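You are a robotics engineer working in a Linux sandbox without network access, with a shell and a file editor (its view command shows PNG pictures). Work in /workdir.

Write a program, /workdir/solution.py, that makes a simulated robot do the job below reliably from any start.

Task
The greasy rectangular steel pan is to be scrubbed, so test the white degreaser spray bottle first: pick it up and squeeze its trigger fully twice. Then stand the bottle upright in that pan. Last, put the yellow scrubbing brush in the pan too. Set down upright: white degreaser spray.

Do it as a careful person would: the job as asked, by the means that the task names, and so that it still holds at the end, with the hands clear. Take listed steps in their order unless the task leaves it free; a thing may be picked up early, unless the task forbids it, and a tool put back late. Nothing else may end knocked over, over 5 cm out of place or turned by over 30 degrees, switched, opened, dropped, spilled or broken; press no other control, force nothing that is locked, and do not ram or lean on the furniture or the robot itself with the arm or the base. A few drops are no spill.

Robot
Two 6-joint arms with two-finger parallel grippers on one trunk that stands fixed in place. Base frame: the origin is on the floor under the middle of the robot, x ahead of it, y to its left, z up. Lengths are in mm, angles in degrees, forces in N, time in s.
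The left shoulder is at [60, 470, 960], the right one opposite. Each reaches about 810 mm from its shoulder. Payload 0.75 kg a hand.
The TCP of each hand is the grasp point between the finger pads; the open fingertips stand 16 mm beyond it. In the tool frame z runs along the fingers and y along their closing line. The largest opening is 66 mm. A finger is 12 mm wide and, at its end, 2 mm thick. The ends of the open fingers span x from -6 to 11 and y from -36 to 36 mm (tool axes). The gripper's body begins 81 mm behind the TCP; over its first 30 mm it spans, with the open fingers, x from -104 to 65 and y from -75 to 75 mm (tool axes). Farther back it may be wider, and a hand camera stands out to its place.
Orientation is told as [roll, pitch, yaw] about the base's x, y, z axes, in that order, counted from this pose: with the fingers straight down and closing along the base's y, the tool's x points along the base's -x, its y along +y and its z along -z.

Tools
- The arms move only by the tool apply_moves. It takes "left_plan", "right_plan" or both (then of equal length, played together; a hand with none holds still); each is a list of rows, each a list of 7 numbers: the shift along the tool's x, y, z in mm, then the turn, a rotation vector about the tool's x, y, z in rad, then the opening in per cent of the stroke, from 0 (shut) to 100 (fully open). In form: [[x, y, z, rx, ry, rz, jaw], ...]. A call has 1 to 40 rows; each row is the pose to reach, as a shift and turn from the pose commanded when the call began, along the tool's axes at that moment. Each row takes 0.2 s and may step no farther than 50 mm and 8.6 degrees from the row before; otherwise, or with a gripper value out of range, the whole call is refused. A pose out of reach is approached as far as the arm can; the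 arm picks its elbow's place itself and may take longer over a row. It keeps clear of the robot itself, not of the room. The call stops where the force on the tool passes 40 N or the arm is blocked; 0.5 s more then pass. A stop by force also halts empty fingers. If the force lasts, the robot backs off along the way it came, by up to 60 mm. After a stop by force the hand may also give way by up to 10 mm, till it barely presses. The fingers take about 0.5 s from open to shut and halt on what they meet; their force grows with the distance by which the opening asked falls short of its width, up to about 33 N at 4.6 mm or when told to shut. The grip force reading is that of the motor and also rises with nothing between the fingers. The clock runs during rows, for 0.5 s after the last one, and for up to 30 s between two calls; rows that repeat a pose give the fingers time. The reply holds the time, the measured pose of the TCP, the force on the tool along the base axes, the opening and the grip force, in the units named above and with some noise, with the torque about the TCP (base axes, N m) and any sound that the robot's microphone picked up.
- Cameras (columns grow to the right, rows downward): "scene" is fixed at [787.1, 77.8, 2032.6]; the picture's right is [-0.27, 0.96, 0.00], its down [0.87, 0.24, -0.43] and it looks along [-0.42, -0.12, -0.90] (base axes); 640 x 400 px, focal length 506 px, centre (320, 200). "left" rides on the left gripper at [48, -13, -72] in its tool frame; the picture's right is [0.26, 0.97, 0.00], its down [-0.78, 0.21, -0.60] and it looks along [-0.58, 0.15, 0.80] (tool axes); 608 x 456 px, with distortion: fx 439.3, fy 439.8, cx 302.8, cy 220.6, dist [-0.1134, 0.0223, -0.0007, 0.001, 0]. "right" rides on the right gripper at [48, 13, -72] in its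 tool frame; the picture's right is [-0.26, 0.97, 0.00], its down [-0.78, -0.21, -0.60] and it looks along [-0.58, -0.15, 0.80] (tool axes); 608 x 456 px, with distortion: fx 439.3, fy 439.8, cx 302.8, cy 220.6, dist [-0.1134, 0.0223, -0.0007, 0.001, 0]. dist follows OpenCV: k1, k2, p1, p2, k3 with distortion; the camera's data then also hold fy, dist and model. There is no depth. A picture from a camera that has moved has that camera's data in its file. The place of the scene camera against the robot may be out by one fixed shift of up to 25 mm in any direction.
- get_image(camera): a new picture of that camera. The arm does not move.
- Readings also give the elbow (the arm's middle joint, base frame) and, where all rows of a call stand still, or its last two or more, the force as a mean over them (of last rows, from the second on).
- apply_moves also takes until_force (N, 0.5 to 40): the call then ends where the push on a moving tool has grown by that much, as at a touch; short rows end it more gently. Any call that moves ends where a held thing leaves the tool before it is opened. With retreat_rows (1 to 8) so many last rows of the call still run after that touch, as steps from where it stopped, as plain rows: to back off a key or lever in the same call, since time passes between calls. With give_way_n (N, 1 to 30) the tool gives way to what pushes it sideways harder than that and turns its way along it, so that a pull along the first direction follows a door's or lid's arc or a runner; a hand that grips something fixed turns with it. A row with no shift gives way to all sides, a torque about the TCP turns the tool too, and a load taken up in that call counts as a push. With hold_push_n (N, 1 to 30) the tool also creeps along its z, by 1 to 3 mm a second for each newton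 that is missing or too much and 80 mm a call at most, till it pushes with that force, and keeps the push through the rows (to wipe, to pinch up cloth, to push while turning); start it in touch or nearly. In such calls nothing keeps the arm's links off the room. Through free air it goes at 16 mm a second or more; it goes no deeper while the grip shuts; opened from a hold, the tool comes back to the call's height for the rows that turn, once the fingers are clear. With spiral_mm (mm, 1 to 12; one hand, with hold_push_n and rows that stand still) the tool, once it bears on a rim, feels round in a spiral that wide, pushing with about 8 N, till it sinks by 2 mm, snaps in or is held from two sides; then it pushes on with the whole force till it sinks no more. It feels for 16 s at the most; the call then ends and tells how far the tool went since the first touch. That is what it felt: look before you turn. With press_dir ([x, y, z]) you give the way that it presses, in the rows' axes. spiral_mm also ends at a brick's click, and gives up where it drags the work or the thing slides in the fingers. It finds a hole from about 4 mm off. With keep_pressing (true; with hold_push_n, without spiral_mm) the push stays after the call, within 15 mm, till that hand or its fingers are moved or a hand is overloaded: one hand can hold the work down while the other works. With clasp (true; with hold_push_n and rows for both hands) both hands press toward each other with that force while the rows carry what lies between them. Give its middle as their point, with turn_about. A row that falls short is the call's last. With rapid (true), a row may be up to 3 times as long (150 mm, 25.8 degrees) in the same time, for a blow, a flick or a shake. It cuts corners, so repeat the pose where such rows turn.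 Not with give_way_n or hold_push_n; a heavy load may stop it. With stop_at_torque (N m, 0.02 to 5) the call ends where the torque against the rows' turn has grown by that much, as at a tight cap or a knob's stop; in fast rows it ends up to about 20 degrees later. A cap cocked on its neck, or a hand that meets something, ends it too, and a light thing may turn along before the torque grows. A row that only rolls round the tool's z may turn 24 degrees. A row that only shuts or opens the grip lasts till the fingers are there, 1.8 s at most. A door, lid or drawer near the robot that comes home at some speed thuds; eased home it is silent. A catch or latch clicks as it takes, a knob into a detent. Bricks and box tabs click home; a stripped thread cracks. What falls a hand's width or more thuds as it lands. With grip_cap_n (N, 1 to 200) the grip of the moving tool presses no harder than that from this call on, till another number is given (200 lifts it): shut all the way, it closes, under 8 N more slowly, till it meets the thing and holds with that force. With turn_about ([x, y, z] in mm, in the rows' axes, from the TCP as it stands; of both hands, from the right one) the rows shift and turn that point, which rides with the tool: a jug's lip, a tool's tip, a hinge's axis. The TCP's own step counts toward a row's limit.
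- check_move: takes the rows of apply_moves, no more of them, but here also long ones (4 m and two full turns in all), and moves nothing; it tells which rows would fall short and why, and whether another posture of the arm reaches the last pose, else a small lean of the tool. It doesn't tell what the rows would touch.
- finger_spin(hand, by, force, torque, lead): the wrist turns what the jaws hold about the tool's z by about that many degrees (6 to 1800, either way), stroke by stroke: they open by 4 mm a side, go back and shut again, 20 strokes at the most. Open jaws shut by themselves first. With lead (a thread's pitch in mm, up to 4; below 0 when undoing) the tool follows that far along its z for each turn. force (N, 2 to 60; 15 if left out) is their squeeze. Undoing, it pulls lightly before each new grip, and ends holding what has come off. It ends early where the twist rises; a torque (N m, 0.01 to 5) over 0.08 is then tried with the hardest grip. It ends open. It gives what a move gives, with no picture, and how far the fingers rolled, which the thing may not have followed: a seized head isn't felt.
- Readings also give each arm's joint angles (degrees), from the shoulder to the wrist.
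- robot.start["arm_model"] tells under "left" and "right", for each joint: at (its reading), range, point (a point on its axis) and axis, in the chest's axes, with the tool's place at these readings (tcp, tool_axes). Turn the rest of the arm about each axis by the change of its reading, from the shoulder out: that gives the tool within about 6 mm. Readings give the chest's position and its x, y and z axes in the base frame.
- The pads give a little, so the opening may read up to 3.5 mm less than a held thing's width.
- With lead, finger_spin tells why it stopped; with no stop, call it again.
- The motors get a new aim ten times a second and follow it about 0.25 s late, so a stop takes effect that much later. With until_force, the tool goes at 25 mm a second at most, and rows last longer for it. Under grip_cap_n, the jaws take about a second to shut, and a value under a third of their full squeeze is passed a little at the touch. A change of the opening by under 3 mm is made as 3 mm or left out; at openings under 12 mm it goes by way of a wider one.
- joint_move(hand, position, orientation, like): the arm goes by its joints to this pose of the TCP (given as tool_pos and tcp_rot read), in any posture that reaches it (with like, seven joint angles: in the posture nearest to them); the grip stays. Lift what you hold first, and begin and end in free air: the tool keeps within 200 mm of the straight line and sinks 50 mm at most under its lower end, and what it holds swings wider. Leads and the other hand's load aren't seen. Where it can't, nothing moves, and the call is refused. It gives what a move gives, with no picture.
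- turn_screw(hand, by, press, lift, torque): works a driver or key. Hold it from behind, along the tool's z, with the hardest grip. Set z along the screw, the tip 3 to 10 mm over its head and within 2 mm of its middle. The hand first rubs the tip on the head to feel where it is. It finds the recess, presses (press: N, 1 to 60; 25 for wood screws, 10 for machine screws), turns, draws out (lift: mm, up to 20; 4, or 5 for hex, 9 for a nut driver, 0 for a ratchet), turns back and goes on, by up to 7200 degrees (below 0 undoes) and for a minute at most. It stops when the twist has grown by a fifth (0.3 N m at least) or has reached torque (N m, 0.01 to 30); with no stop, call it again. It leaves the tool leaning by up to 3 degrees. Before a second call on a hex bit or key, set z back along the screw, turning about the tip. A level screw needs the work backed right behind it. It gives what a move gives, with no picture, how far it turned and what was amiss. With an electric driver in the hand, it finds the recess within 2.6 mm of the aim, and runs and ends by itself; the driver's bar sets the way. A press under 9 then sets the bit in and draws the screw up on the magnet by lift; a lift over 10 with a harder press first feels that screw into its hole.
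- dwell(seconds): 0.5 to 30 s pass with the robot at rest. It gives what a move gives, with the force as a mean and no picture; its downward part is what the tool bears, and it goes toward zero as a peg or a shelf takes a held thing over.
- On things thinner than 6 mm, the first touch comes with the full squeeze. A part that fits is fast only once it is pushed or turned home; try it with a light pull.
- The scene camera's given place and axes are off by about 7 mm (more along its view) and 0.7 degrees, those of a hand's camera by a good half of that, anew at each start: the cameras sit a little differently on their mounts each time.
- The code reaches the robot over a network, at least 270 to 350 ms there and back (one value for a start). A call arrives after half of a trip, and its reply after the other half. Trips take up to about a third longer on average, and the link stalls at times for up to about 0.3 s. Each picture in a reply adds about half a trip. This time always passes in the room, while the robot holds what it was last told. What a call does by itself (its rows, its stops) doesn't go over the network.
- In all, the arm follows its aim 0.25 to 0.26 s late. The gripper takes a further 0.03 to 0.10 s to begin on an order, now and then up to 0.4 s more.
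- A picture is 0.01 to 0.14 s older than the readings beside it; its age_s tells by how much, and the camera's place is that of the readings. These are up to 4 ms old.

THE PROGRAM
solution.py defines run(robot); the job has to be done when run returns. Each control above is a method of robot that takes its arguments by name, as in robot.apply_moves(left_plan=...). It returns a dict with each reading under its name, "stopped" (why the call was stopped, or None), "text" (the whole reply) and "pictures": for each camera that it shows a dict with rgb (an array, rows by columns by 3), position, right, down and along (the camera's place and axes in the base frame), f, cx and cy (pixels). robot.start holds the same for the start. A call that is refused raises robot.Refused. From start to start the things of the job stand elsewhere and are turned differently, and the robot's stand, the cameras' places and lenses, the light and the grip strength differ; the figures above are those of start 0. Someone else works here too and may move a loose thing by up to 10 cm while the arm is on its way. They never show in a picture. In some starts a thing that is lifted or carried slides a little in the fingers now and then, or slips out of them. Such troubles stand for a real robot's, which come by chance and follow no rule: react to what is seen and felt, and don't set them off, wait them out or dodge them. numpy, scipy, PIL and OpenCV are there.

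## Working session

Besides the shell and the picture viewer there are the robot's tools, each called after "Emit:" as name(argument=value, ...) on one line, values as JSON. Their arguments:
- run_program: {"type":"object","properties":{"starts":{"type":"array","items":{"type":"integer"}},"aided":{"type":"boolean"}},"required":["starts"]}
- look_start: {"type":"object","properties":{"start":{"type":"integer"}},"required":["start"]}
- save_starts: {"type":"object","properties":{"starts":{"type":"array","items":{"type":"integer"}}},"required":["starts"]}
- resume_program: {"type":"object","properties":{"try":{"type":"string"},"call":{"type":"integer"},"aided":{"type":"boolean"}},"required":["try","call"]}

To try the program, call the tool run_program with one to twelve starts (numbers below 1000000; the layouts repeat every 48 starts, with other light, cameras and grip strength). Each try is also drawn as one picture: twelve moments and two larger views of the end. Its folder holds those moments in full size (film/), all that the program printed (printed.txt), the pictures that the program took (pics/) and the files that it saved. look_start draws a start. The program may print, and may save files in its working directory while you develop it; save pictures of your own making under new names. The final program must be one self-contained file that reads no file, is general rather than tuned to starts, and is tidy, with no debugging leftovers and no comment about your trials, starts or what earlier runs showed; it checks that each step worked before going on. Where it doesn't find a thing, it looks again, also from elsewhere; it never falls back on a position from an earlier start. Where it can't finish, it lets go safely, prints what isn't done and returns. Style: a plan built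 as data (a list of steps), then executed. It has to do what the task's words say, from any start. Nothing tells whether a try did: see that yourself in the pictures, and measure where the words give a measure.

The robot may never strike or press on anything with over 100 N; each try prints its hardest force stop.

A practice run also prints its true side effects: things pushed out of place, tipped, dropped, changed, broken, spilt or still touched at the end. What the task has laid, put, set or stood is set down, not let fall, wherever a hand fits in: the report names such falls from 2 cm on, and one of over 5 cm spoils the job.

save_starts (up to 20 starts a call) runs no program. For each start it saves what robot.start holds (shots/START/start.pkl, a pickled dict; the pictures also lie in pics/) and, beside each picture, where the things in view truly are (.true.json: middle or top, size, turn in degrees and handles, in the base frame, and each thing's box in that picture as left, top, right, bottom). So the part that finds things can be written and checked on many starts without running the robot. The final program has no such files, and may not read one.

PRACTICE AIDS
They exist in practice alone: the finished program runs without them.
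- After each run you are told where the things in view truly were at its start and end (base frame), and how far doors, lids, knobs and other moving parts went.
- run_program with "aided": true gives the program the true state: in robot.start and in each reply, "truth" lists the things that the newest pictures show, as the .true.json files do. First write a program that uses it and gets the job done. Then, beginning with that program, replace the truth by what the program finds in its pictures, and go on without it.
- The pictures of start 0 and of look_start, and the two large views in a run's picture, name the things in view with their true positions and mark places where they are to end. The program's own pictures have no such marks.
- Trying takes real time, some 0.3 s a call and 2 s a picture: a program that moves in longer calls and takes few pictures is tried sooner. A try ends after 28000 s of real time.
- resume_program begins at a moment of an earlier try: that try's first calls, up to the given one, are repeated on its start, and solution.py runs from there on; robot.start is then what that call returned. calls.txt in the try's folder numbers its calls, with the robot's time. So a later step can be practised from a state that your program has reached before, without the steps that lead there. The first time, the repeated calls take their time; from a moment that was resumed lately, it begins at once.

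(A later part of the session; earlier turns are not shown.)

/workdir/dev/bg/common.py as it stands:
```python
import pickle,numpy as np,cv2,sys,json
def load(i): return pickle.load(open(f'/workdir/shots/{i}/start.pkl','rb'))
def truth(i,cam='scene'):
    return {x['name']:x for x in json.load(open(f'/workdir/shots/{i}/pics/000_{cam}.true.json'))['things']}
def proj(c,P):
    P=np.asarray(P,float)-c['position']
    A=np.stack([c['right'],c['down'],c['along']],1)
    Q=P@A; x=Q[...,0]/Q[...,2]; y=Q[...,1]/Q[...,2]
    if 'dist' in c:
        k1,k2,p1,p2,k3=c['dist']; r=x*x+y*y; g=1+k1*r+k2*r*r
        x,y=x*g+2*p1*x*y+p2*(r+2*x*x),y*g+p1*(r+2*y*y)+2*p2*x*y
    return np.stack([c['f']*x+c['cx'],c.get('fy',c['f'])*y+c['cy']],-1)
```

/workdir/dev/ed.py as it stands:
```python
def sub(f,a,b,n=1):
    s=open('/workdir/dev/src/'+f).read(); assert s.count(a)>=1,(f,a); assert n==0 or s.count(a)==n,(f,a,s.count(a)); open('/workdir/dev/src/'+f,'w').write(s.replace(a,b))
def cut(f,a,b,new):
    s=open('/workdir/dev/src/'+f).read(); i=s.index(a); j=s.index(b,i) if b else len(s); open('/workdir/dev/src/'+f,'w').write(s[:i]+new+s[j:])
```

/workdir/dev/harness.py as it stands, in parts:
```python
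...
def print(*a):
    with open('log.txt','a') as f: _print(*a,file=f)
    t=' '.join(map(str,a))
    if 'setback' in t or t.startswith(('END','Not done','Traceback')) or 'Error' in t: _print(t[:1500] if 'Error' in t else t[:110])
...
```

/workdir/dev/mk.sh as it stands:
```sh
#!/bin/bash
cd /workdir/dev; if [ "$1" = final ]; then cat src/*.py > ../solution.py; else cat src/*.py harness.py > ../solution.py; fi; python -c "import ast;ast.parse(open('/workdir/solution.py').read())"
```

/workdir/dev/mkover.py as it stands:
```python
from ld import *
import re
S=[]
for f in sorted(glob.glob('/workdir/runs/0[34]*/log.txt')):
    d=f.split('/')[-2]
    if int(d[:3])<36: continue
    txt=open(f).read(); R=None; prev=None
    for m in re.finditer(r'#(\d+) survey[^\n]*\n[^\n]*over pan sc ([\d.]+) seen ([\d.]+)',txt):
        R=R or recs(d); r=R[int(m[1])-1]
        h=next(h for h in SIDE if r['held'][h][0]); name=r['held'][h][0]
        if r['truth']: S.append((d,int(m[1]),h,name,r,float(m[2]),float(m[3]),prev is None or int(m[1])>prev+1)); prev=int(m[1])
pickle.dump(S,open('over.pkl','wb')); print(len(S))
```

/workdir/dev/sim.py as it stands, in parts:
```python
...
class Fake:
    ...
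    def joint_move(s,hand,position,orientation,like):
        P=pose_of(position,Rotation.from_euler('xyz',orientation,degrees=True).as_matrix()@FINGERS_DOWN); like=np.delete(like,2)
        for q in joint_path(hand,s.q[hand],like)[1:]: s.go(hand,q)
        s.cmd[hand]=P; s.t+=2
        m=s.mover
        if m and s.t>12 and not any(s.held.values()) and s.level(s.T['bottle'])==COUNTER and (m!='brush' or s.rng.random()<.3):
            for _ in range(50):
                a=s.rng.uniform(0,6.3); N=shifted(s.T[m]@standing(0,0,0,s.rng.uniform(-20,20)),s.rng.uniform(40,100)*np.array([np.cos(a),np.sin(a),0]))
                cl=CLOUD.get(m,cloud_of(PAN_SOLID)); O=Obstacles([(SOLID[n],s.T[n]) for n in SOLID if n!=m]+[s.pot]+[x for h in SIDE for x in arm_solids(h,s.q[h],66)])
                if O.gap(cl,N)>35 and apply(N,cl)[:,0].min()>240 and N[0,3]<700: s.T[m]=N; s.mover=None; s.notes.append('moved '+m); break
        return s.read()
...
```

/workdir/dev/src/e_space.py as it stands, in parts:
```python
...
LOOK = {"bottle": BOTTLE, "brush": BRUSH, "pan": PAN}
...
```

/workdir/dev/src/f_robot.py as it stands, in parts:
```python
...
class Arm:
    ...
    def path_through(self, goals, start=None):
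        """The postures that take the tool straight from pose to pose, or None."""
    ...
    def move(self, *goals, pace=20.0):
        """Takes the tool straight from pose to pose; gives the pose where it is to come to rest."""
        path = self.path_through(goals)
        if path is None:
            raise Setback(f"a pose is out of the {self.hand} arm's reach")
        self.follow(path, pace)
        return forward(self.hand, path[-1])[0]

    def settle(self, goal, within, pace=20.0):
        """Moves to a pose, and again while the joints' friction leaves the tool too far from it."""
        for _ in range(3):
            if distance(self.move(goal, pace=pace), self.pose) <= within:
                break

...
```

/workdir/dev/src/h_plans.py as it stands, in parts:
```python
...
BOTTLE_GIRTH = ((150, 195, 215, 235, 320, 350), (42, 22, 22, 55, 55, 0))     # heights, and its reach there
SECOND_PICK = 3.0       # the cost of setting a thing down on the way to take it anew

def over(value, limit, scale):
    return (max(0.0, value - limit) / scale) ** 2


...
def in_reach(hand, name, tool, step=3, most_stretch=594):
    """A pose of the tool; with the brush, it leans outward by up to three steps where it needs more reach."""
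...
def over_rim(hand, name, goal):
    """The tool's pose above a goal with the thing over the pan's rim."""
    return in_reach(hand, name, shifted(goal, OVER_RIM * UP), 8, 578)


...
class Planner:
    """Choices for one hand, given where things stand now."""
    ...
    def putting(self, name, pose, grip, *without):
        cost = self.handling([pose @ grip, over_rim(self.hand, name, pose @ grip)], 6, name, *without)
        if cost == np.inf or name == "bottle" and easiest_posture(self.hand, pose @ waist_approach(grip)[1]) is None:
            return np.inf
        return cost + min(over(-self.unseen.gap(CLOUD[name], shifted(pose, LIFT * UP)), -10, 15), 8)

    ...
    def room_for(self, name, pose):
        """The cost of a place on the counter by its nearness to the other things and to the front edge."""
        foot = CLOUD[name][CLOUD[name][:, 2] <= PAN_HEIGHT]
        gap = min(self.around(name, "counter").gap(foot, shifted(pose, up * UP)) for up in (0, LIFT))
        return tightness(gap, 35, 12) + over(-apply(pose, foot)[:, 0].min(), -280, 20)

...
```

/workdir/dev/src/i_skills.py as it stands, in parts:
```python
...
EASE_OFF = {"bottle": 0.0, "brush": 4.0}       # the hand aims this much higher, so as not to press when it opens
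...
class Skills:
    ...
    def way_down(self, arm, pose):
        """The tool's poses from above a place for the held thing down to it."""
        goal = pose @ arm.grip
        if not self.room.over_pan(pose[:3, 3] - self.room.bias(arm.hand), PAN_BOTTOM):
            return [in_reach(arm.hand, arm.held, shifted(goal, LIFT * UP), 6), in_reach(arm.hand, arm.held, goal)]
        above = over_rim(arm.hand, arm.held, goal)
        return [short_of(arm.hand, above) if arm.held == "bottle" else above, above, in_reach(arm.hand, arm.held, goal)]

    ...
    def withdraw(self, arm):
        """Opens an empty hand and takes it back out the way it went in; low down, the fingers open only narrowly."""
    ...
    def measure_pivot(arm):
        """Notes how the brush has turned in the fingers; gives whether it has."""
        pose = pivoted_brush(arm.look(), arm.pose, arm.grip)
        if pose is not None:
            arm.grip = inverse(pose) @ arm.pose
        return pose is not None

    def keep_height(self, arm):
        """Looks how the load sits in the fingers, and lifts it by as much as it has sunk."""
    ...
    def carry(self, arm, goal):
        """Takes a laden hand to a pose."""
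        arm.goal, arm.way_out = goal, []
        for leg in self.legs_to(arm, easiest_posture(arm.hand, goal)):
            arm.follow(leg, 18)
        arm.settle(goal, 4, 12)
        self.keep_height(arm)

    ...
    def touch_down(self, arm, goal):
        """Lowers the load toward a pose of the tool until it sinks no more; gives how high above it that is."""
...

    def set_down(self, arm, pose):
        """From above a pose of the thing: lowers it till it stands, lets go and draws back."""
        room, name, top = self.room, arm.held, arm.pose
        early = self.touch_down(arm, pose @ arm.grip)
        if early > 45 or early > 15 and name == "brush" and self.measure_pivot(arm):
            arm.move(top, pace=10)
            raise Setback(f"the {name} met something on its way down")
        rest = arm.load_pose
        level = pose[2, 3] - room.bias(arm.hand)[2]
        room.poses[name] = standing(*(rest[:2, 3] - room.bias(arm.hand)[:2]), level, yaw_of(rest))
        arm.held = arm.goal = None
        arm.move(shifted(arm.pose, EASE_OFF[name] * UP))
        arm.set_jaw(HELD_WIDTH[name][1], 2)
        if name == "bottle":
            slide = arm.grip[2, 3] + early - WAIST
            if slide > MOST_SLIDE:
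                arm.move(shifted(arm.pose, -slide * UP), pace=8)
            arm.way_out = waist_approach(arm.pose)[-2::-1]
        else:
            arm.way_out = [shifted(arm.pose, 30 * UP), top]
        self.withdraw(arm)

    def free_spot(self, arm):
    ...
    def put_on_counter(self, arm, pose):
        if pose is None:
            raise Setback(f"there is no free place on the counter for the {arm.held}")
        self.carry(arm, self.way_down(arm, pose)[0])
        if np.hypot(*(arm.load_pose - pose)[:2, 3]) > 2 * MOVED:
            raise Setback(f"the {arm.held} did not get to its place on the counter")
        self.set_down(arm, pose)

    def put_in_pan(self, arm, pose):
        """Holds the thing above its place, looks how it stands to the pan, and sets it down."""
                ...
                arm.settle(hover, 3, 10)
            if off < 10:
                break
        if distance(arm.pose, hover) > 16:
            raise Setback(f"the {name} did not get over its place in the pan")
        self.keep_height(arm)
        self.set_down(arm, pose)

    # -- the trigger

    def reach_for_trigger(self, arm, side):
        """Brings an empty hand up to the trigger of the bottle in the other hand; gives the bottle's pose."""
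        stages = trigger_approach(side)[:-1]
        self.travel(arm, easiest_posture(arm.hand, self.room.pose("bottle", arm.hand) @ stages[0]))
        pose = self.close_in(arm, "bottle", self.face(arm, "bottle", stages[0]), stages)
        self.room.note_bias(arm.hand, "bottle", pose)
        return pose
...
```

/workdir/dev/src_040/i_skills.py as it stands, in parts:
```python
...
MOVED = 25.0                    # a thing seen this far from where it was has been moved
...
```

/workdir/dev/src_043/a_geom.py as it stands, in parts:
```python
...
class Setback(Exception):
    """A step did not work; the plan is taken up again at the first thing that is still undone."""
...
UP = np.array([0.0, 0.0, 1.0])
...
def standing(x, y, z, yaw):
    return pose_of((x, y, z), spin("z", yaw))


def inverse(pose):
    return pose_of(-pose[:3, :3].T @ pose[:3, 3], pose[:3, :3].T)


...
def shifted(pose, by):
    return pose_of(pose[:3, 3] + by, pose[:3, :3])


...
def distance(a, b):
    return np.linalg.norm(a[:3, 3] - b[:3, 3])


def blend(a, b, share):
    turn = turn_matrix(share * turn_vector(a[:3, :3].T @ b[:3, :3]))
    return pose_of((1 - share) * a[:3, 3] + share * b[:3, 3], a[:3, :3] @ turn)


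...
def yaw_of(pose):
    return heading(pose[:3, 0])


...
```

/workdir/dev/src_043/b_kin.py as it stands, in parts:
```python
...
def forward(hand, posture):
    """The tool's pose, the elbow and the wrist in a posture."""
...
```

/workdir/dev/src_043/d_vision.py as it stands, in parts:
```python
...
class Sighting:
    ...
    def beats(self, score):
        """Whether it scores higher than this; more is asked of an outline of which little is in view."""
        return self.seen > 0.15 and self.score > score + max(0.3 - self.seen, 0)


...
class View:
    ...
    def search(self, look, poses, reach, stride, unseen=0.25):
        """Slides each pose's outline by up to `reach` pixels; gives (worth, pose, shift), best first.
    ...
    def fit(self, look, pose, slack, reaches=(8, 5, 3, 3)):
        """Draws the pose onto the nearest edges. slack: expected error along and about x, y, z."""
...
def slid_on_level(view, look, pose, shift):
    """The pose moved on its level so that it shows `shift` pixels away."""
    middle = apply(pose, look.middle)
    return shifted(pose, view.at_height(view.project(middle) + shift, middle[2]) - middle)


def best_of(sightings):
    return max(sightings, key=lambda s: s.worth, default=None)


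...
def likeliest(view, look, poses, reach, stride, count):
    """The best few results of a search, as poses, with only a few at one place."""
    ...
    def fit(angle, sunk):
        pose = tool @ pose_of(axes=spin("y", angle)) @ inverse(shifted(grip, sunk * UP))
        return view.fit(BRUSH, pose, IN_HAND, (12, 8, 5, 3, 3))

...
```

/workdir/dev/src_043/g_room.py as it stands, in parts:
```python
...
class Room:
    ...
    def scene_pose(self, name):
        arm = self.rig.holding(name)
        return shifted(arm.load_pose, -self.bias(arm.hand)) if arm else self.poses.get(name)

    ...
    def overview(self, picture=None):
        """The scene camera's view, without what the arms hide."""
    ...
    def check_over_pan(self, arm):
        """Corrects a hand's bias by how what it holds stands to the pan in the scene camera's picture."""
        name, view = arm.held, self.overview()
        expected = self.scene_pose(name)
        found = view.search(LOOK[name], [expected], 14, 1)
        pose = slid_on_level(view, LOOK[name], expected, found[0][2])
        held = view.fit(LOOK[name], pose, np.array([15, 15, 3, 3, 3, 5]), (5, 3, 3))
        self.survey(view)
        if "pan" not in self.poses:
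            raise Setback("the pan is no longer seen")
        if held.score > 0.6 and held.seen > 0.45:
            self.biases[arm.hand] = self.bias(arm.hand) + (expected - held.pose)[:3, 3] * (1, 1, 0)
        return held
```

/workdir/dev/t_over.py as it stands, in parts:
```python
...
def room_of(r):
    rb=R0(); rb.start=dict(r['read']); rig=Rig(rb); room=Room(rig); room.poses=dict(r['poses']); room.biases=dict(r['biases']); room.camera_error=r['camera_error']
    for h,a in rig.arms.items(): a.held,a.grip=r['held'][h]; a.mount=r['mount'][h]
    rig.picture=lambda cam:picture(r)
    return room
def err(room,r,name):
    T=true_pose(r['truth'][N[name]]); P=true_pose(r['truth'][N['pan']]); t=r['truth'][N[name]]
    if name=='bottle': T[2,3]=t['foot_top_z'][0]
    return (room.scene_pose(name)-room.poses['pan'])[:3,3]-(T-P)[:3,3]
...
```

```bash
cd /workdir/dev && sed -i 's/joint_path(hand,s.q/joint_path(s.q/' sim.py && python - <<'EOF'
from ed import *
cut('i_skills.py','    def set_down(self, arm, pose):','        rest = arm.load_pose','''    def set_down(self, arm, pose):
        """From above a pose of the thing: lowers it till it stands, lets go and draws back; gives whether it could."""
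        room, name, top = self.room, arm.held, arm.pose
        early = self.touch_down(arm, in_reach(arm.hand, name, pose @ arm.grip))
        if early > 45 or early > 15 and name == "brush" and self.measure_pivot(arm):
            arm.move(top, pace=10)
            return False
''')
sub('i_skills.py','''        arm.held = arm.goal = None
        arm.move(shifted(arm.pose, EASE_OFF[name] * UP))
''','''        arm.held, arm.goal, arm.way_out = None, None, [top] * (name == "brush")
        arm.move(shifted(arm.pose, EASE_OFF[name] * UP))
''')
sub('i_skills.py','''            arm.way_out = [shifted(arm.pose, 30 * UP), top]
        self.withdraw(arm)
''','''            arm.way_out = [blend(arm.pose, top, 0.3), top]
        self.withdraw(arm)
        return True
''')
cut('i_skills.py','''        self.set_down(arm, pose)

    def put_in_pan''','    # -- the trigger','''        if not self.set_down(arm, pose):
            raise Setback(f"the {arm.held} met something on its way down to the counter")

    def turned_to_reach(self, arm, pose):
        """A pose of the bottle, turned about its axis as far as it takes for the shoulder not to draw back."""
        planner = Planner(self.room, arm.hand)
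        for turn in sorted(range(-40, 41, 8), key=abs):
            other = pose @ standing(0, 0, 0, turn)
            hover = over_rim(arm.hand, "bottle", other @ arm.grip)
            path = arm.path_through([hover])
            if path and distance(forward(arm.hand, path[-1])[0], hover) < 5:
                if turn == 0 or planner.putting("bottle", other, arm.grip) < np.inf:
                    return other
        return pose

    def line_up(self, arm, inside):
        """Brings the held thing over a pose in the pan's frame, by the scene camera; gives the pose that it is over."""
        room, name = self.room, arm.held
        for _ in range(3):
            room.check_over_pan(arm)
            pose = room.pose("pan", arm.hand) @ inside
            if name == "bottle":
                pose = self.turned_to_reach(arm, standing(*pose[:3, 3], yaw_of(arm.load_pose)))
            hover = over_rim(arm.hand, name, pose @ arm.grip)
            off = distance(arm.pose, hover)
            if off > 2.5 * MOVED:
                raise Setback("the pan is not where it was")
            if off > 3:
                arm.settle(hover, 3, 10)
            if off < 10:
                break
        if distance(arm.pose, hover) > 16:
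            raise Setback(f"the {name} did not get over its place in the pan")
        self.keep_height(arm)
        return pose

    def put_in_pan(self, arm, pose):
        """Sets the held thing down in the pan; a bottle that meets the rim is tried again nearer the middle."""
        inside = inverse(self.room.pose("pan", arm.hand)) @ pose
        self.carry(arm, self.way_down(arm, pose)[0])
        for _ in range(3 if arm.held == "bottle" else 1):
            if self.set_down(arm, self.line_up(arm, inside)):
                return
            inside[:2, 3] -= np.clip(inside[:2, 3], -22, 22)
        raise Setback(f"the {arm.held} met something on its way down into the pan")

''')
sub('h_plans.py','''        """The cost of a place on the counter by its nearness to the other things and to the front edge."""
        foot =''','''        """The cost of a place on the counter by its nearness to the other things and to the front edge."""
        if not FREE_COUNTER[0] < pose[1, 3] < FREE_COUNTER[1]:
            return np.inf
        foot =''')
sub('h_plans.py','''SECOND_PICK = 3.0 ''','''FREE_COUNTER = (-520.0, 330.0)      # from right to left; farther left are the sink and its things
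SECOND_PICK = 3.0 ''')
EOF
grep -n "set_down\|put_in_pan\|check_over_pan\|touch_down" harness.py; python -c "import ld"; python mkover.py; time python t_over.py
```

```text
90:_wrap(Room,'check_over_pan',lambda room,h,arm:_log("over pan",h and f"sc {h.score:.2f} seen {h.seen:.2f}","bias",room.bias(arm.hand),"believed",(inverse(room.poses['pan'])@room.scene_pose(arm.held))[:3,3],_ts(arm.held)))
95:_wrap(Skills,'touch_down',lambda sk,r,arm,goal:_log(f"touch {r:.1f} xy",(arm.pose-goal)[:2,3],"open",arm.opening,_peek(arm.held)))
159
040_start2028 44 r [-10.  12.   8.] [-10.  12.   8.] 0.58 0.65 UNUSED
041_start4054 33 r [  3. -14.  -2.] [ 3.  9. -2.] 0.88 0.78 
041_start4059 33 r [  5. -18.   6.] [-1.  2.  6.] 0.76 0.58 
042_start4059 33 r [  5. -15.   4.] [-0.  3.  4.] 0.74 0.57 
042_start4076 46 r [ 4. 14.  2.] [ 6. 13.  2.] 0.76 0.57 
042_start4079 33 r [ -2. -20.  10.] [ -2. -20.  10.] 0.85 0.23 UNUSED
043_start6027 45 r [ 13. -11.  17.] [-12.   3.  17.] 0.94 0.58 
043_start6045 57 l [-28. -10.  22.] [-28. -10.  22.] 0.30 0.26 UNUSED
58 [[ 7. 11. 15. 30.]
 [ 6. 10. 13. 30.]]
real	0m4.804s
user	0m4.519s
sys	0m0.488s
```

```bash
cd /workdir/dev && cat harness.py; cat ld.py
```

```text
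# ======== dev harness ========
import pickle as _pk, time as _time, traceback as _tb, functools as _ft
np.set_printoptions(suppress=True,precision=1,linewidth=220)
_N={'pan':'steam pan','bottle':'white degreaser spray','brush':'scrubbing brush'}
class _D: truth={}; n=0; calls=0; job=None; trig=None; fresh=set()
def tilt_of(pose): return np.degrees(np.arccos(np.clip(pose[2, 2], -1, 1)))
_print=print
def print(*a):
    with open('log.txt','a') as f: _print(*a,file=f)
    t=' '.join(map(str,a))
    if 'setback' in t or t.startswith(('END','Not done','Traceback')) or 'Error' in t: _print(t[:1500] if 'Error' in t else t[:110])
def _tp(t):
    if 'degreaser' in t['name']:
        return standing(*t['centre'][:2],t['foot_top_z'][0],t['yaw']+180)@pose_of((-6.5,0,0))
    return standing(*t['centre'][:2],t['foot_top_z'][0],t['yaw'])
def _ts(name):
    t=_D.truth.get(_N[name])
    if not t: return '?'
    P=_tp(t); s=f"true {P[:3,3]} yaw {yaw_of(P):.0f} tilt {t.get('tilt')}"
    if name!='pan' and _N['pan'] in _D.truth:
        L=inverse(_tp(_D.truth[_N['pan']]))@P
        if (abs(L[:2,3])<PAN_OUTSIDE).all(): s+=f" inpan {L[:3,3]}"
    return s
def _take(rep):
    tr=rep.get('truth')
    if tr:
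        for t in (tr['things'] if isinstance(tr,dict) else tr): _D.truth[t['name']]=t
def _log(*a): print(f"   [{_D.calls} t{_D.job.rig.readings.get('time_s',0):.0f}]",*a)
_call=Rig.call
def _c(self,name,**k):
    real=self.robot
    class P:
        Refused=real.Refused
        def __getattr__(s,n):
            def f(**kk):
                
                try: rep=getattr(real,n)(**kk)
                except real.Refused as e: _log("REFUSED",n,str(e)[:300],np.round(kk.get('like',0))); raise
                _D.calls+=1; _take(rep)
                with open('calls.pkl','ab') as fh: _pk.dump((_D.calls,n,kk,{a:b for a,b in rep.items() if a not in('pictures','truth','arm_model')},{h:(a.held,a.lead,a.sense) for h,a in self.arms.items()}),fh)
                extra=[l for l in rep["text"].split("\n") if l.strip() and not l.startswith(("left_","right_","chest","time","left joints","right joints","truth","pictures","taken","stops so far"))]
                if extra: _log("TEXT",n,[e[:160] for e in extra])
                return rep
            return f
    self.robot=P()
    try: return _call(self,name,**k)
    finally: self.robot=real
Rig.call=_c
_pic=Rig.picture
def _p(self,cam):
    p=_pic(self,cam); _D.n+=1; room=_D.job.room
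    q=dict(p); q['rgb']=cv2.imencode('.png',np.asarray(p['rgb'],np.uint8))[1]
    _D.rec={"pic":q,"cam":cam,"call":_D.calls,"read":{k:v for k,v in self.readings.items() if k not in("pictures","arm_model")},"truth":dict(_D.truth),
      "mount":{h:a.mount for h,a in self.arms.items()},"held":{h:(a.held,a.grip) for h,a in self.arms.items()},"poses":dict(room.poses),"biases":dict(room.biases),"camera_error":room.camera_error,"fits":[]}
    _D.recname=f"rec{_D.n:02d}_{cam}.pkl"; _save(); return p
def _save(): _pk.dump(_D.rec,open(_D.recname,'wb'))
Rig.picture=_p
_fn=find_near; _D.found=[]
def find_near(view,look,expected,*a,**k):
    s=_fn(view,look,expected,*a,**k); _D.found.append(s); return s
_sg=Room.sight
def _s(room,arm,name,expected,*a):
    _D.found=[]; p=_sg(room,arm,name,expected,*a); look=LOOK[name]
    _D.rec['fits'].append((name,expected,p,a)); _save()
    s=next((s for s in _D.found if s and s.pose is p),surest(_D.found))
    if s is None: _log(f"#{_D.n} {name} none")
    else:
        L=inverse(s.pose)@arm.pose
        _log(f"#{_D.n} {_D.rec['cam'][0]} {name} sc {s.score:.2f} seen {s.seen:.2f} col {s.colour:.2f} d",apply(s.pose,look.middle)-apply(expected,look.middle),f"dyaw {wrap(yaw_of(s.pose)-yaw_of(expected)):.0f} tilt {tilt_of(s.pose):.1f} tcp",L[:3,3])
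    return p
Room.sight=_s
_tpull=trigger_pull
def trigger_pull(view,pose):
    _D.found=[]; a=_tpull(view,pose); _log('PULL',a,max([s.score for s in _D.found if s]+[0])); return a
def _wrap(cls,name,after,before=None):
    f=getattr(cls,name)
    def g(self,*a,**k):
        if before: before(self,*a,**k)
        r=f(self,*a,**k); after(self,r,*a,**k); return r
    setattr(cls,name,g)
def _surv(room,r,*a,**k):
    out=[]
    for n in SOLID:
        t=_D.truth.get(_N[n])
        if n in room.poses: out.append(f"{n} {room.poses[n][:3,3].round()} {yaw_of(room.poses[n]):.0f}"+(f" err {(room.poses[n]-_tp(t))[:2,3]}" if t else ""))
        elif not room.rig.holding(n): out.append(n+" MISSING")
    _log(f"#{_D.n} survey",*out)
_wrap(Room,'survey',_surv)
_wrap(Room,'check_over_pan',lambda room,h,arm:_log("over pan",h and f"sc {h.score:.2f} seen {h.seen:.2f}","bias",room.bias(arm.hand),"believed",(inverse(room.poses['pan'])@room.scene_pose(arm.held))[:3,3],_ts(arm.held)))
def _peek(name):
    if AIDED_PEEK and _D.truth: _D.job.rig.picture('scene'); return _ts(name)
    return ''
_wrap(Skills,'pick',lambda sk,r,arm,name,grip:_log("picked",arm.hand,name,"open",arm.opening,"grip",arm.grip[:3,3],"bias",sk.room.bias(arm.hand),_peek(name)),lambda sk,arm,name,grip:_log("pick",arm.hand,name,f"bearing {heading(grip[:3,2]):.0f} dip {-np.degrees(np.arcsin(grip[2,2])):.0f}"))
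_wrap(Skills,'touch_down',lambda sk,r,arm,goal:_log(f"touch {r:.1f} xy",(arm.pose-goal)[:2,3],"open",arm.opening,_peek(arm.held)))
_wrap(Skills,'carry',lambda sk,r,arm,goal:_log("carried to",arm.load_pose[:3,3],f"yaw {yaw_of(arm.load_pose):.0f} err {distance(arm.pose,goal):.1f} open",arm.opening,"q",arm.posture.round()))
def _jaw(arm,r,opening,rows=2):
    if opening==0 and _D.job.rig.other(arm).held=='bottle':
        _log("SHUT",arm.opening,_peek('bottle'),"trigger",_D.truth.get('degreaser trigger',{}).get('now'))
_wrap(Arm,'set_jaw',_jaw)
def _ms(name):
    f=getattr(Skills,name)
    def g(arm):
        G=arm.grip; r=f(arm)
        if arm.grip is not G:
            _log('SLIDE',arm.held,'grip',arm.grip[:3,3],'turn',round(angle_between(G,arm.grip)),'open',arm.opening,_peek(arm.held)); _print('slide',arm.held,round((arm.grip-G)[2,3]),round(angle_between(G,arm.grip)))
        elif arm.held=='brush': _log('brushlook',_D.n)
        return r
    setattr(Skills,name,staticmethod(g))
_ms('measure_slide'); _ms('measure_pivot')
_wrap(Arm,'calibrate',lambda arm,r,p:r<0.7 and print("   calibrate",arm.hand,round(r,2)))
_wrap(Skills,'legs_to',lambda sk,r,arm,*a:len(r)>1 and _log("route",arm.hand,len(r),"legs"))
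_rep=reported
@contextmanager
def reported(setbacks=None):
    with _rep(setbacks):
        try: yield
        except Setback: raise
        except Exception: print(_tb.format_exc()[-1200:]); raise
_ji=Job.__init__
def _i(self,robot): _D.job=self; _take(robot.start); _ji(self,robot)
Job.__init__=_i
_run=run
def run(robot):
    try: _run(robot)
    except Exception: print(_tb.format_exc()[-1500:])
    print("END calls",_D.calls,"pics",_D.n,"t",_D.job.rig.readings.get('time_s'),"cpu",round(_time.process_time()))
AIDED_PEEK=True
import glob,pickle,os
src=''.join(open(f).read() for f in sorted(glob.glob('/workdir/dev/src/*.py')))
open('/workdir/dev/_all.py','w').write(src)
from _all import *
from common import load,truth
def rec(d,k): return pickle.load(open(glob.glob(f'/workdir/runs/{d}*/rec{k:02d}_*.pkl')[0],'rb'))
def true_pose(t):
    n=t['name']
    if 'degreaser' in n:
        P=standing(*t['centre'][:2],t['centre'][2]-155,t['yaw']+180); return P@pose_of((-6.5,0,0))
    return standing(*t['centre'][:2],t['foot_top_z'][0],t['yaw'])
def draw(view,items,S=1):
    im=np.clip(view.rgb[:,:,::-1],0,255); im=(im*(0.7+0.3*view.open[...,None])).astype(np.uint8)
    im=cv2.resize(im,None,fx=S,fy=S,interpolation=cv2.INTER_CUBIC)
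    for parts,pose in items:
        _,px,_=view.outline(parts,pose,250)
        for u,v in px:
            if abs(u)<3000 and abs(v)<3000: cv2.circle(im,(int((u+.5)*S),int((v+.5)*S)),1 if S>1 else 1,(0,0,255),-1)
    return im

def calls(d):
    out=[]
    with open(glob.glob(f'/workdir/runs/{d}*/calls.pkl')[0],'rb') as f:
        while True:
            try: out.append(pickle.load(f))
            except EOFError: return out
def recs(d):
    return [pickle.load(open(f,'rb')) for f in sorted(glob.glob(f'/workdir/runs/{d}/rec*.pkl'),key=lambda f:int(os.path.basename(f)[3:].split('_')[0]))]
def picture(r):
    p=dict(r['pic'])
    if np.ndim(p['rgb'])<3: p['rgb']=cv2.imdecode(p['rgb'],1)
    return p
def tcp(r,h):
    return pose_of(r['read'][h+'_tool_pos'],Rotation.from_euler('xyz',r['read'][h+'_tcp_rot'],degrees=True).as_matrix()@FINGERS_DOWN)
def view_of(r):
    p=picture(r); h=r['cam']
    if h=='scene': return View(p,shifted(View.camera_of(p),-(r['camera_error'] or 0)*UP))
    v=View(p,tcp(r,h)@r['mount'][h]); v.hide(finger_parts(r['read'][h+'_opening']),tcp(r,h),8); return v
def grid(ims,n,name='h.png',S=1):
    H=max(i.shape[0] for i in ims); W=max(i.shape[1] for i in ims)
    ims=[np.pad(i,((0,H-i.shape[0]),(0,W-i.shape[1]),(0,0))) for i in ims]; ims+=[ims[0]*0]*(-len(ims)%n)
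    g=np.vstack([np.hstack(ims[k:k+n]) for k in range(0,len(ims),n)])
    if os.path.exists(name): os.remove(name)
    cv2.imwrite(name,cv2.resize(g,None,fx=S,fy=S,interpolation=cv2.INTER_AREA if S<1 else cv2.INTER_CUBIC))
def tilt_of(pose): return np.degrees(np.arccos(np.clip(pose[2, 2], -1, 1)))
```

```bash
cd /workdir/dev && python - <<'EOF'
from ed import *
sub('i_skills.py','''        arm.held, arm.goal, arm.way_out = None, None, [top] * (name == "brush")
''','''        arm.held, arm.goal, arm.way_out = None, None, [top] if name == "brush" else []
''')
sub('i_skills.py','''        else:
            arm.way_out = [blend(arm.pose, top, 0.3), top]
''','')
EOF
cat > t_over2.py <<'EOF'
from t_over import *
import sys
def check(room,arm,reach,yaws,top):
    name, view = arm.held, room.overview()
    expected = room.scene_pose(name); look=LOOK[name]
    poses=[expected@standing(0,0,0,y) for y in yaws]
    cands=likeliest(view,look,poses,14,1,top)+(likeliest(view,look,poses,reach,1,top) if reach>14 else [])
    fits=[view.fit(look,p,np.array([15,15,3,3,3,5]),(5,3,3)) for p in cands]
    return expected,max(fits,key=lambda s:s.worth+0*s.score)
for which in ('bottle','brush'):
  for reach,yaws,top in ((14,(0,),1),(28,(-14,0,14),3),(28,(-16,-8,0,8,16),2)):
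    rows=[]
    for d,n,h,name,r,sc,seen,first in S:
        if name!=which or not first: continue
        room=room_of(r); e0=err(room,r,name); exp,s=check(room,room.rig.arms[h],reach,yaws,top)
        e1=e0+(s.pose-exp)[:3,3]*(1,1,0)
        rows.append((np.hypot(*e0[:2]),np.hypot(*e1[:2]),s.score,s.seen))
        if max(rows[-1][:2])>(15 if which=='bottle' else 19): print('   ',d,n,h[0],e0,e1,f'{s.score:.2f} {s.seen:.2f}')
    R=np.array(rows); print(which,reach,yaws,len(R))
    for rule,u in (('old',(R[:,2]>.6)&(R[:,3]>.45)),('beats.55',(R[:,3]>.15)&(R[:,2]>.55+np.maximum(.45-R[:,3],0)))):
        print('  ',rule,u.sum(),np.percentile(np.where(u,R[:,1],R[:,0]),[50,75,90,100]))
EOF
python t_over2.py
```

```text
    040_start3033 32 r [4. 1. 3.] [25. 27.  3.] 0.31 0.36
    041_start4059 33 r [  5. -18.   6.] [-1.  2.  6.] 0.76 0.58
    042_start4059 33 r [  5. -15.   4.] [-0.  3.  4.] 0.74 0.57
    042_start4079 33 r [ -2. -20.  10.] [ 1.  1. 10.] 0.85 0.23
    043_start6027 45 r [ 13. -11.  17.] [-12.   3.  17.] 0.94 0.58
    043_start6045 57 l [-28. -10.  22.] [-17.  -6.  22.] 0.30 0.26
bottle 14 (0,) 58
   old 33 [ 6. 10. 13. 30.]
   beats.55 51 [ 4.  8. 12. 30.]
    041_start4059 33 r [  5. -18.   6.] [0. 6. 6.] 0.83 0.67
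    042_start4059 33 r [  5. -15.   4.] [-0.  3.  4.] 0.74 0.57
    042_start4079 33 r [ -2. -20.  10.] [ 1.  1. 10.] 0.85 0.23
    043_start6027 45 r [ 13. -11.  17.] [-12.   3.  17.] 0.94 0.58
    043_start6045 57 l [-28. -10.  22.] [-31.   5.  22.] 0.33 0.24
bottle 28 (-14, 0, 14) 58
   old 39 [ 6. 10. 12. 30.]
   beats.55 56 [ 4.  9. 11. 30.]
    041_start4059 33 r [  5. -18.   6.] [1. 6. 6.] 0.88 0.67
    042_start4059 33 r [  5. -15.   4.] [-1.  3.  4.] 0.86 0.66
    042_start4079 33 r [ -2. -20.  10.] [ 1.  1. 10.] 0.85 0.23
    043_start6027 45 r [ 13. -11.  17.] [-13.   3.  17.] 0.93 0.59
    043_start6045 57 l [-28. -10.  22.] [-31.   4.  22.] 0.32 0.23
bottle 28 (-16, -8, 0, 8, 16) 58
   old 39 [ 6.  9. 12. 30.]
   beats.55 54 [ 4.  9. 12. 30.]
    036_start2039 47 l [ -4. -25.   5.] [-18. -18.   5.] 0.00 0.00
    040_start2029 70 r [15. 18. 38.] [10. 18. 38.] 0.73 0.46
    040_start3038 59 r [17.  8. 37.] [10. 17. 37.] 0.82 0.50
    040_start3041 55 r [17. 15. 33.] [ 7. 17. 33.] 0.82 0.38
    040_start3058 68 l [-8. -7.  2.] [ -0. -20.   2.] 0.35 0.22
    041_start2028 51 r [ 4.  9. 36.] [ 8. 19. 36.] 0.68 0.63
    042_start4071 49 r [17. -1. 29.] [18. 15. 29.] 0.71 0.65
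    042_start4079 50 r [10. 21. 35.] [ 5.  4. 35.] 0.93 0.17
    042_start5066 60 r [13. 15. 38.] [10. 12. 38.] 0.82 0.52
    043_start5052 45 r [12.  9. 33.] [ 7. 20. 33.] 0.87 0.47
    043_start6013 61 r [21. 17. 37.] [ 2. 16. 37.] 0.74 0.39
    043_start6018 48 r [16. 13. 40.] [ 8. 18. 40.] 0.81 0.47
    043_start6043 53 r [14.  9. 25.] [13. 14. 25.] 0.62 0.61
    043_start6043 65 r [14. 13. 32.] [14. 13. 32.] 0.67 0.58
    043_start6043 69 r [14. 13. 32.] [14. 13. 32.] 0.67 0.57
brush 14 (0,) 57
   old 22 [11. 18. 21. 28.]
   beats.55 49 [12. 18. 19. 25.]
    036_start2016 46 r [ 7. 15. 32.] [ 7. 26. 32.] 0.92 0.10
    036_start2039 47 l [ -4. -25.   5.] [ -8. -32.   5.] 0.27 0.18
    040_start2029 70 r [15. 18. 38.] [10. 18. 38.] 0.73 0.46
    040_start3034 57 l [ 8. 10. -3.] [ 7. 63. -3.] 0.51 0.11
    040_start3038 59 r [17.  8. 37.] [10. 17. 37.] 0.82 0.50
    040_start3041 55 r [17. 15. 33.] [ 7. 17. 33.] 0.82 0.38
    040_start3058 68 l [-8. -7.  2.] [ -0. -20.   2.] 0.35 0.22
    041_start2028 51 r [ 4.  9. 36.] [ 8. 19. 36.] 0.68 0.63
    042_start4071 49 r [17. -1. 29.] [18. 15. 29.] 0.71 0.65
    042_start4079 50 r [10. 21. 35.] [ 5.  4. 35.] 0.93 0.17
    042_start5066 60 r [13. 15. 38.] [10. 12. 38.] 0.82 0.52
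    043_start5052 45 r [12.  9. 33.] [ 7. 20. 33.] 0.87 0.47
    043_start6013 61 r [21. 17. 37.] [ 2. 16. 37.] 0.74 0.39
    043_start6018 48 r [16. 13. 40.] [ 8. 18. 40.] 0.81 0.47
    043_start6043 53 r [14.  9. 25.] [12. 15. 25.] 0.73 0.64
    043_start6043 69 r [14. 13. 32.] [10. 15. 32.] 0.82 0.58
brush 28 (-14, 0, 14) 57
   old 25 [11. 18. 21. 28.]
   beats.55 49 [11. 18. 19. 25.]
    036_start2016 46 r [ 7. 15. 32.] [ 7. 21. 32.] 0.96 0.09
    036_start2039 47 l [ -4. -25.   5.] [-11. -34.   5.] 0.28 0.16
    040_start2029 70 r [15. 18. 38.] [10. 18. 38.] 0.73 0.46
    040_start3038 59 r [17.  8. 37.] [10. 17. 37.] 0.82 0.50
    040_start3041 55 r [17. 15. 33.] [ 7. 17. 33.] 0.82 0.38
    041_start2028 51 r [ 4.  9. 36.] [ 9. 17. 36.] 0.74 0.62
    042_start4071 49 r [17. -1. 29.] [18. 15. 29.] 0.71 0.65
    042_start4079 50 r [10. 21. 35.] [ 5.  4. 35.] 0.93 0.17
    042_start5066 60 r [13. 15. 38.] [10. 12. 38.] 0.82 0.52
    043_start5052 45 r [12.  9. 33.] [ 7. 20. 33.] 0.87 0.47
    043_start6013 61 r [21. 17. 37.] [ 5. 14. 37.] 0.73 0.43
    043_start6018 48 r [16. 13. 40.] [ 8. 18. 40.] 0.81 0.47
    043_start6043 69 r [14. 13. 32.] [10. 15. 32.] 0.83 0.59
brush 28 (-16, -8, 0, 8, 16) 57
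   old 26 [11. 18. 21. 28.]
   beats.55 50 [11. 17. 19. 25.]
```

```bash
cd /workdir/dev && python - <<'EOF'
from ed import *
sub('g_room.py','''        found = view.search(LOOK[name], [expected], 14, 1)
        pose = slid_on_level(view, LOOK[name], expected, found[0][2])
        held = view.fit(LOOK[name], pose, np.array([15, 15, 3, 3, 3, 5]), (5, 3, 3))
''','''        poses = [expected @ standing(0, 0, 0, yaw) for yaw in (-14, 0, 14)]
        held = best_of(view.fit(LOOK[name], pose, np.array([15, 15, 3, 3, 3, 5]), (5, 3, 3))
                       for reach in (14, 28) for pose in likeliest(view, LOOK[name], poses, reach, 1, 3))
''')
sub('g_room.py','''        if held.score > 0.6 and held.seen > 0.45:
''','''        if held and held.beats(0.62):
''')
EOF
python t_over.py; python lint.py | grep -v shadows; (python sim.py "range(0,48,2)" j > s0.txt &  python sim.py "range(1,48,2)" j > s1.txt; wait); cat s0.txt s1.txt | cut -c1-220
```

```text
040_start2028 44 r [-10.  12.   8.] [-10.  12.   8.] 0.58 0.65 UNUSED
041_start4054 33 r [  3. -14.  -2.] [ 3.  9. -2.] 0.88 0.78 
041_start4059 33 r [  5. -18.   6.] [0. 6. 6.] 0.83 0.67 
042_start4059 33 r [  5. -15.   4.] [-0.  3.  4.] 0.74 0.57 
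042_start4076 46 r [ 4. 14.  2.] [ 6. 13.  2.] 0.76 0.57 
042_start4079 33 r [ -2. -20.  10.] [ 1.  1. 10.] 0.85 0.23 
043_start6027 45 r [ 13. -11.  17.] [-12.   3.  17.] 0.94 0.58 
043_start6045 57 l [-28. -10.  22.] [-28. -10.  22.] 0.33 0.24 UNUSED
58 [[ 7. 11. 15. 30.]
 [ 4.  9. 12. 30.]]
unused in anywhere {'pose'}
once []
long [] lines 2219
0 OK  17s (3, 'pan:r:None') 579 sing 0 rbo rbr pivot-22 | the brush has turned in the fingers*1;
2 OK  36s (6, 'bottle:r:None') 572 sing 0 moved pan lbo slide lbo rbr lbr | the bottle has slid in the fingers*1;
4 OK  26s (7, 'bottle:l:None') 569 sing 0 rbo slide rbo rbr |
6 OK  12s (6, 'bottle:l:None') 569 sing 0 rbo rbr pivot-22 | the brush has turned in the fingers*1;
8 OK  17s (4, 'pan:l:None') 574 sing 0 rbo rbr lbr pivot-22 | the brush has turned in the fingers*1;
10 OK  27s (5, 'bottle:l:None') 586 sing 0 rbo slide rbo rbr lbr |
12 OK  38s (5, 'bottle:l:None') 581 sing 0 moved bottle rbo slide rbo rbr pivot-22 rbr | the bottle has been moved*1; the brush has turned in the fingers*1;
14 OK  19s (4, 'bottle:l:None') 571 sing 0 moved bottle rbo rbr pivot22 | the bottle has been moved*1; the brush has turned in the fingers*1;
16 OK  20s (5, 'bottle:l:None') 591 sing 0 rbo rbr pivot-22 | the brush has turned in the fingers*1;
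18 OK  22s (4, 'bottle:l:None') 603 sing 0 rbo rbr lbr pivot-22 | the brush has turned in the fingers*1;
20 OK  13s (6, 'bottle:l:None') 574 sing 0 rbo rbr |
22 OK  15s (5, 'bottle:l:None') 564 sing 0 rbo rbr pivot-22 | the brush has turned in the fingers*1;
24 OK  15s (4, 'bottle:l:None') 578 sing 0 rbo lbr pivot-22 | the brush has turned in the fingers*1;
26 OK  25s (4, 'bottle:l:None') 572 sing 0 moved pan rbo rbo rbr pivot-22 lbr | the brush has turned in the fingers*1;
28 OK  25s (5, 'bottle:l:None') 572 sing 0 rbo slide rbo rbr pivot22 lbr | the brush has turned in the fingers*1;
30 OK  21s (4, 'bottle:l:None') 593 sing 0 moved pan rbo rbr pivot-22 | the brush has turned in the fingers*1;
32 OK  23s (5, 'bottle:l:None') 592 sing 0 moved pan rbo rbo rbr pivot-22 rbr | the brush has turned in the fingers*1;
34 OK  23s (5, 'bottle:l:None') 603 sing 0 moved bottle rbo rbr lbr pivot-22 | the bottle has been moved*1; the brush has turned in the fingers*1;
36 OK  29s (5, 'bottle:l:None') 585 sing 0 moved pan rbo rbo rbr lbr |
38 OK  30s (5, 'bottle:l:None') 572 sing 0 moved bottle rbo slide rbo rbr lbr | the bottle has slid in the fingers*1;
40 OK  43s (6, 'bottle:l:None') 599 sing 0 moved pan rbo slide rbo rbr lbr | the bottle has slid in the fingers*1;
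42 OK  14s (5, 'bottle:l:None') 558 sing 0 moved pan rbo rbr |
44 OK  19s (6, 'bottle:l:None') 578 sing 0 rbo rbr pivot-22 lbr | the brush has turned in the fingers*1;
46 OK  17s (6, 'bottle:l:None') 592 sing 0 rbo rbr pivot-22 | the brush has turned in the fingers*1;
1 OK  22s (6, 'bottle:l:None') 572 sing 0 moved bottle rbo rbr pivot-22 lbr | the bottle has been moved*1; the brush has turned in the fingers*1;
3 OK  14s (5, 'bottle:l:None') 571 sing 0 moved brush rbo rbr |
5 OK  22s (5, 'bottle:l:None') 591 sing 25 moved pan rbo rbr pivot-22 lbr | the brush has turned in the fingers*1;
7 OK  15s (0, 'pan:l:None') 585 sing 0 rbo lbr pivot22 | the brush has turned in the fingers*1;
9 OK  20s (5, 'bottle:l:None') 581 sing 0 moved bottle rbo lbr pivot22 lbr | the bottle has been moved*1; the brush has turned in the fingers*1;
11 OK  32s (-4, 'pan:r:bottle') 579 sing 0 rbo slide rbo rbr lbr pivot22 lbr | the bottle has slid in the fingers*1; the brush has turned in the fingers*1;
13 OK  28s (4, 'bottle:r:None') 581 sing 0 moved bottle rbo lbo rbr | the bottle has been moved*1;
15 OK  22s (5, 'bottle:l:None') 601 sing 0 moved pan rbo slide rbr pivot-22 lbr | the brush has turned in the fingers*1;
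17 OK  31s (6, 'bottle:r:None') 575 sing 0 moved pan rbo lbo rbr pivot-22 lbr | the brush has turned in the fingers*1;
19 OK  21s (6, 'bottle:l:None') 579 sing 0 moved pan rbo rbr pivot-22 lbr | the brush has turned in the fingers*1;
21 OK  23s (5, 'bottle:l:None') 565 sing 0 moved pan rbo slide rbo rbr pivot22 rbr | the brush has turned in the fingers*1;
23 OK  33s (6, 'bottle:l:None') 586 sing 0 rbo slide rbo rbr pivot-22 lbr | the bottle has slid in the fingers*1; the brush has turned in the fingers*1;
25 OK  18s (-1, 'pan:r:None') 573 sing 0 moved brush rbo rbr pivot-22 rbr | the brush has turned in the fingers*1;
27 OK  28s (5, 'bottle:l:None') 572 sing 0 rbo rbo rbr pivot-22 rbr | the brush has turned in the fingers*1;
29 OK  14s (5, 'bottle:l:None') 571 sing 0 moved brush rbo rbr pivot-22 rbr | the brush has turned in the fingers*1;
31 OK  15s (4, 'bottle:l:None') 574 sing 0 rbo rbr pivot22 | the brush has turned in the fingers*1;
33 OK  18s (6, 'bottle:l:None') 597 sing 0 rbo rbr lbr |
35 OK  17s (5, 'bottle:l:None') 569 sing 0 rbo rbo rbr |
37 OK  18s (5, 'bottle:l:None') 596 sing 0 moved brush rbo rbr pivot-22 lbr | the brush has turned in the fingers*1;
39 OK  13s (6, 'bottle:l:None') 596 sing 0 rbo rbr pivot-22 | the brush has turned in the fingers*1;
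41 OK  13s (5, 'bottle:r:None') 583 sing 0 lbo lbr pivot-22 | the brush has turned in the fingers*1;
43 OK  31s (6, 'bottle:l:None') 561 sing 0 rbo rbr |
45 OK  24s (4, 'bottle:l:None') 574 sing 0 rbo rbr pivot22 lbr | the brush has turned in the fingers*1;
47 OK  30s (1, 'pan:r:None') 578 sing 0 moved pan rbo slide rbo rbr pivot-22 | the bottle has slid in the fingers*1; the brush has turned in the fingers*1;
```

```bash
cd /workdir/dev && ./mk.sh
```

```text
(no output)
```

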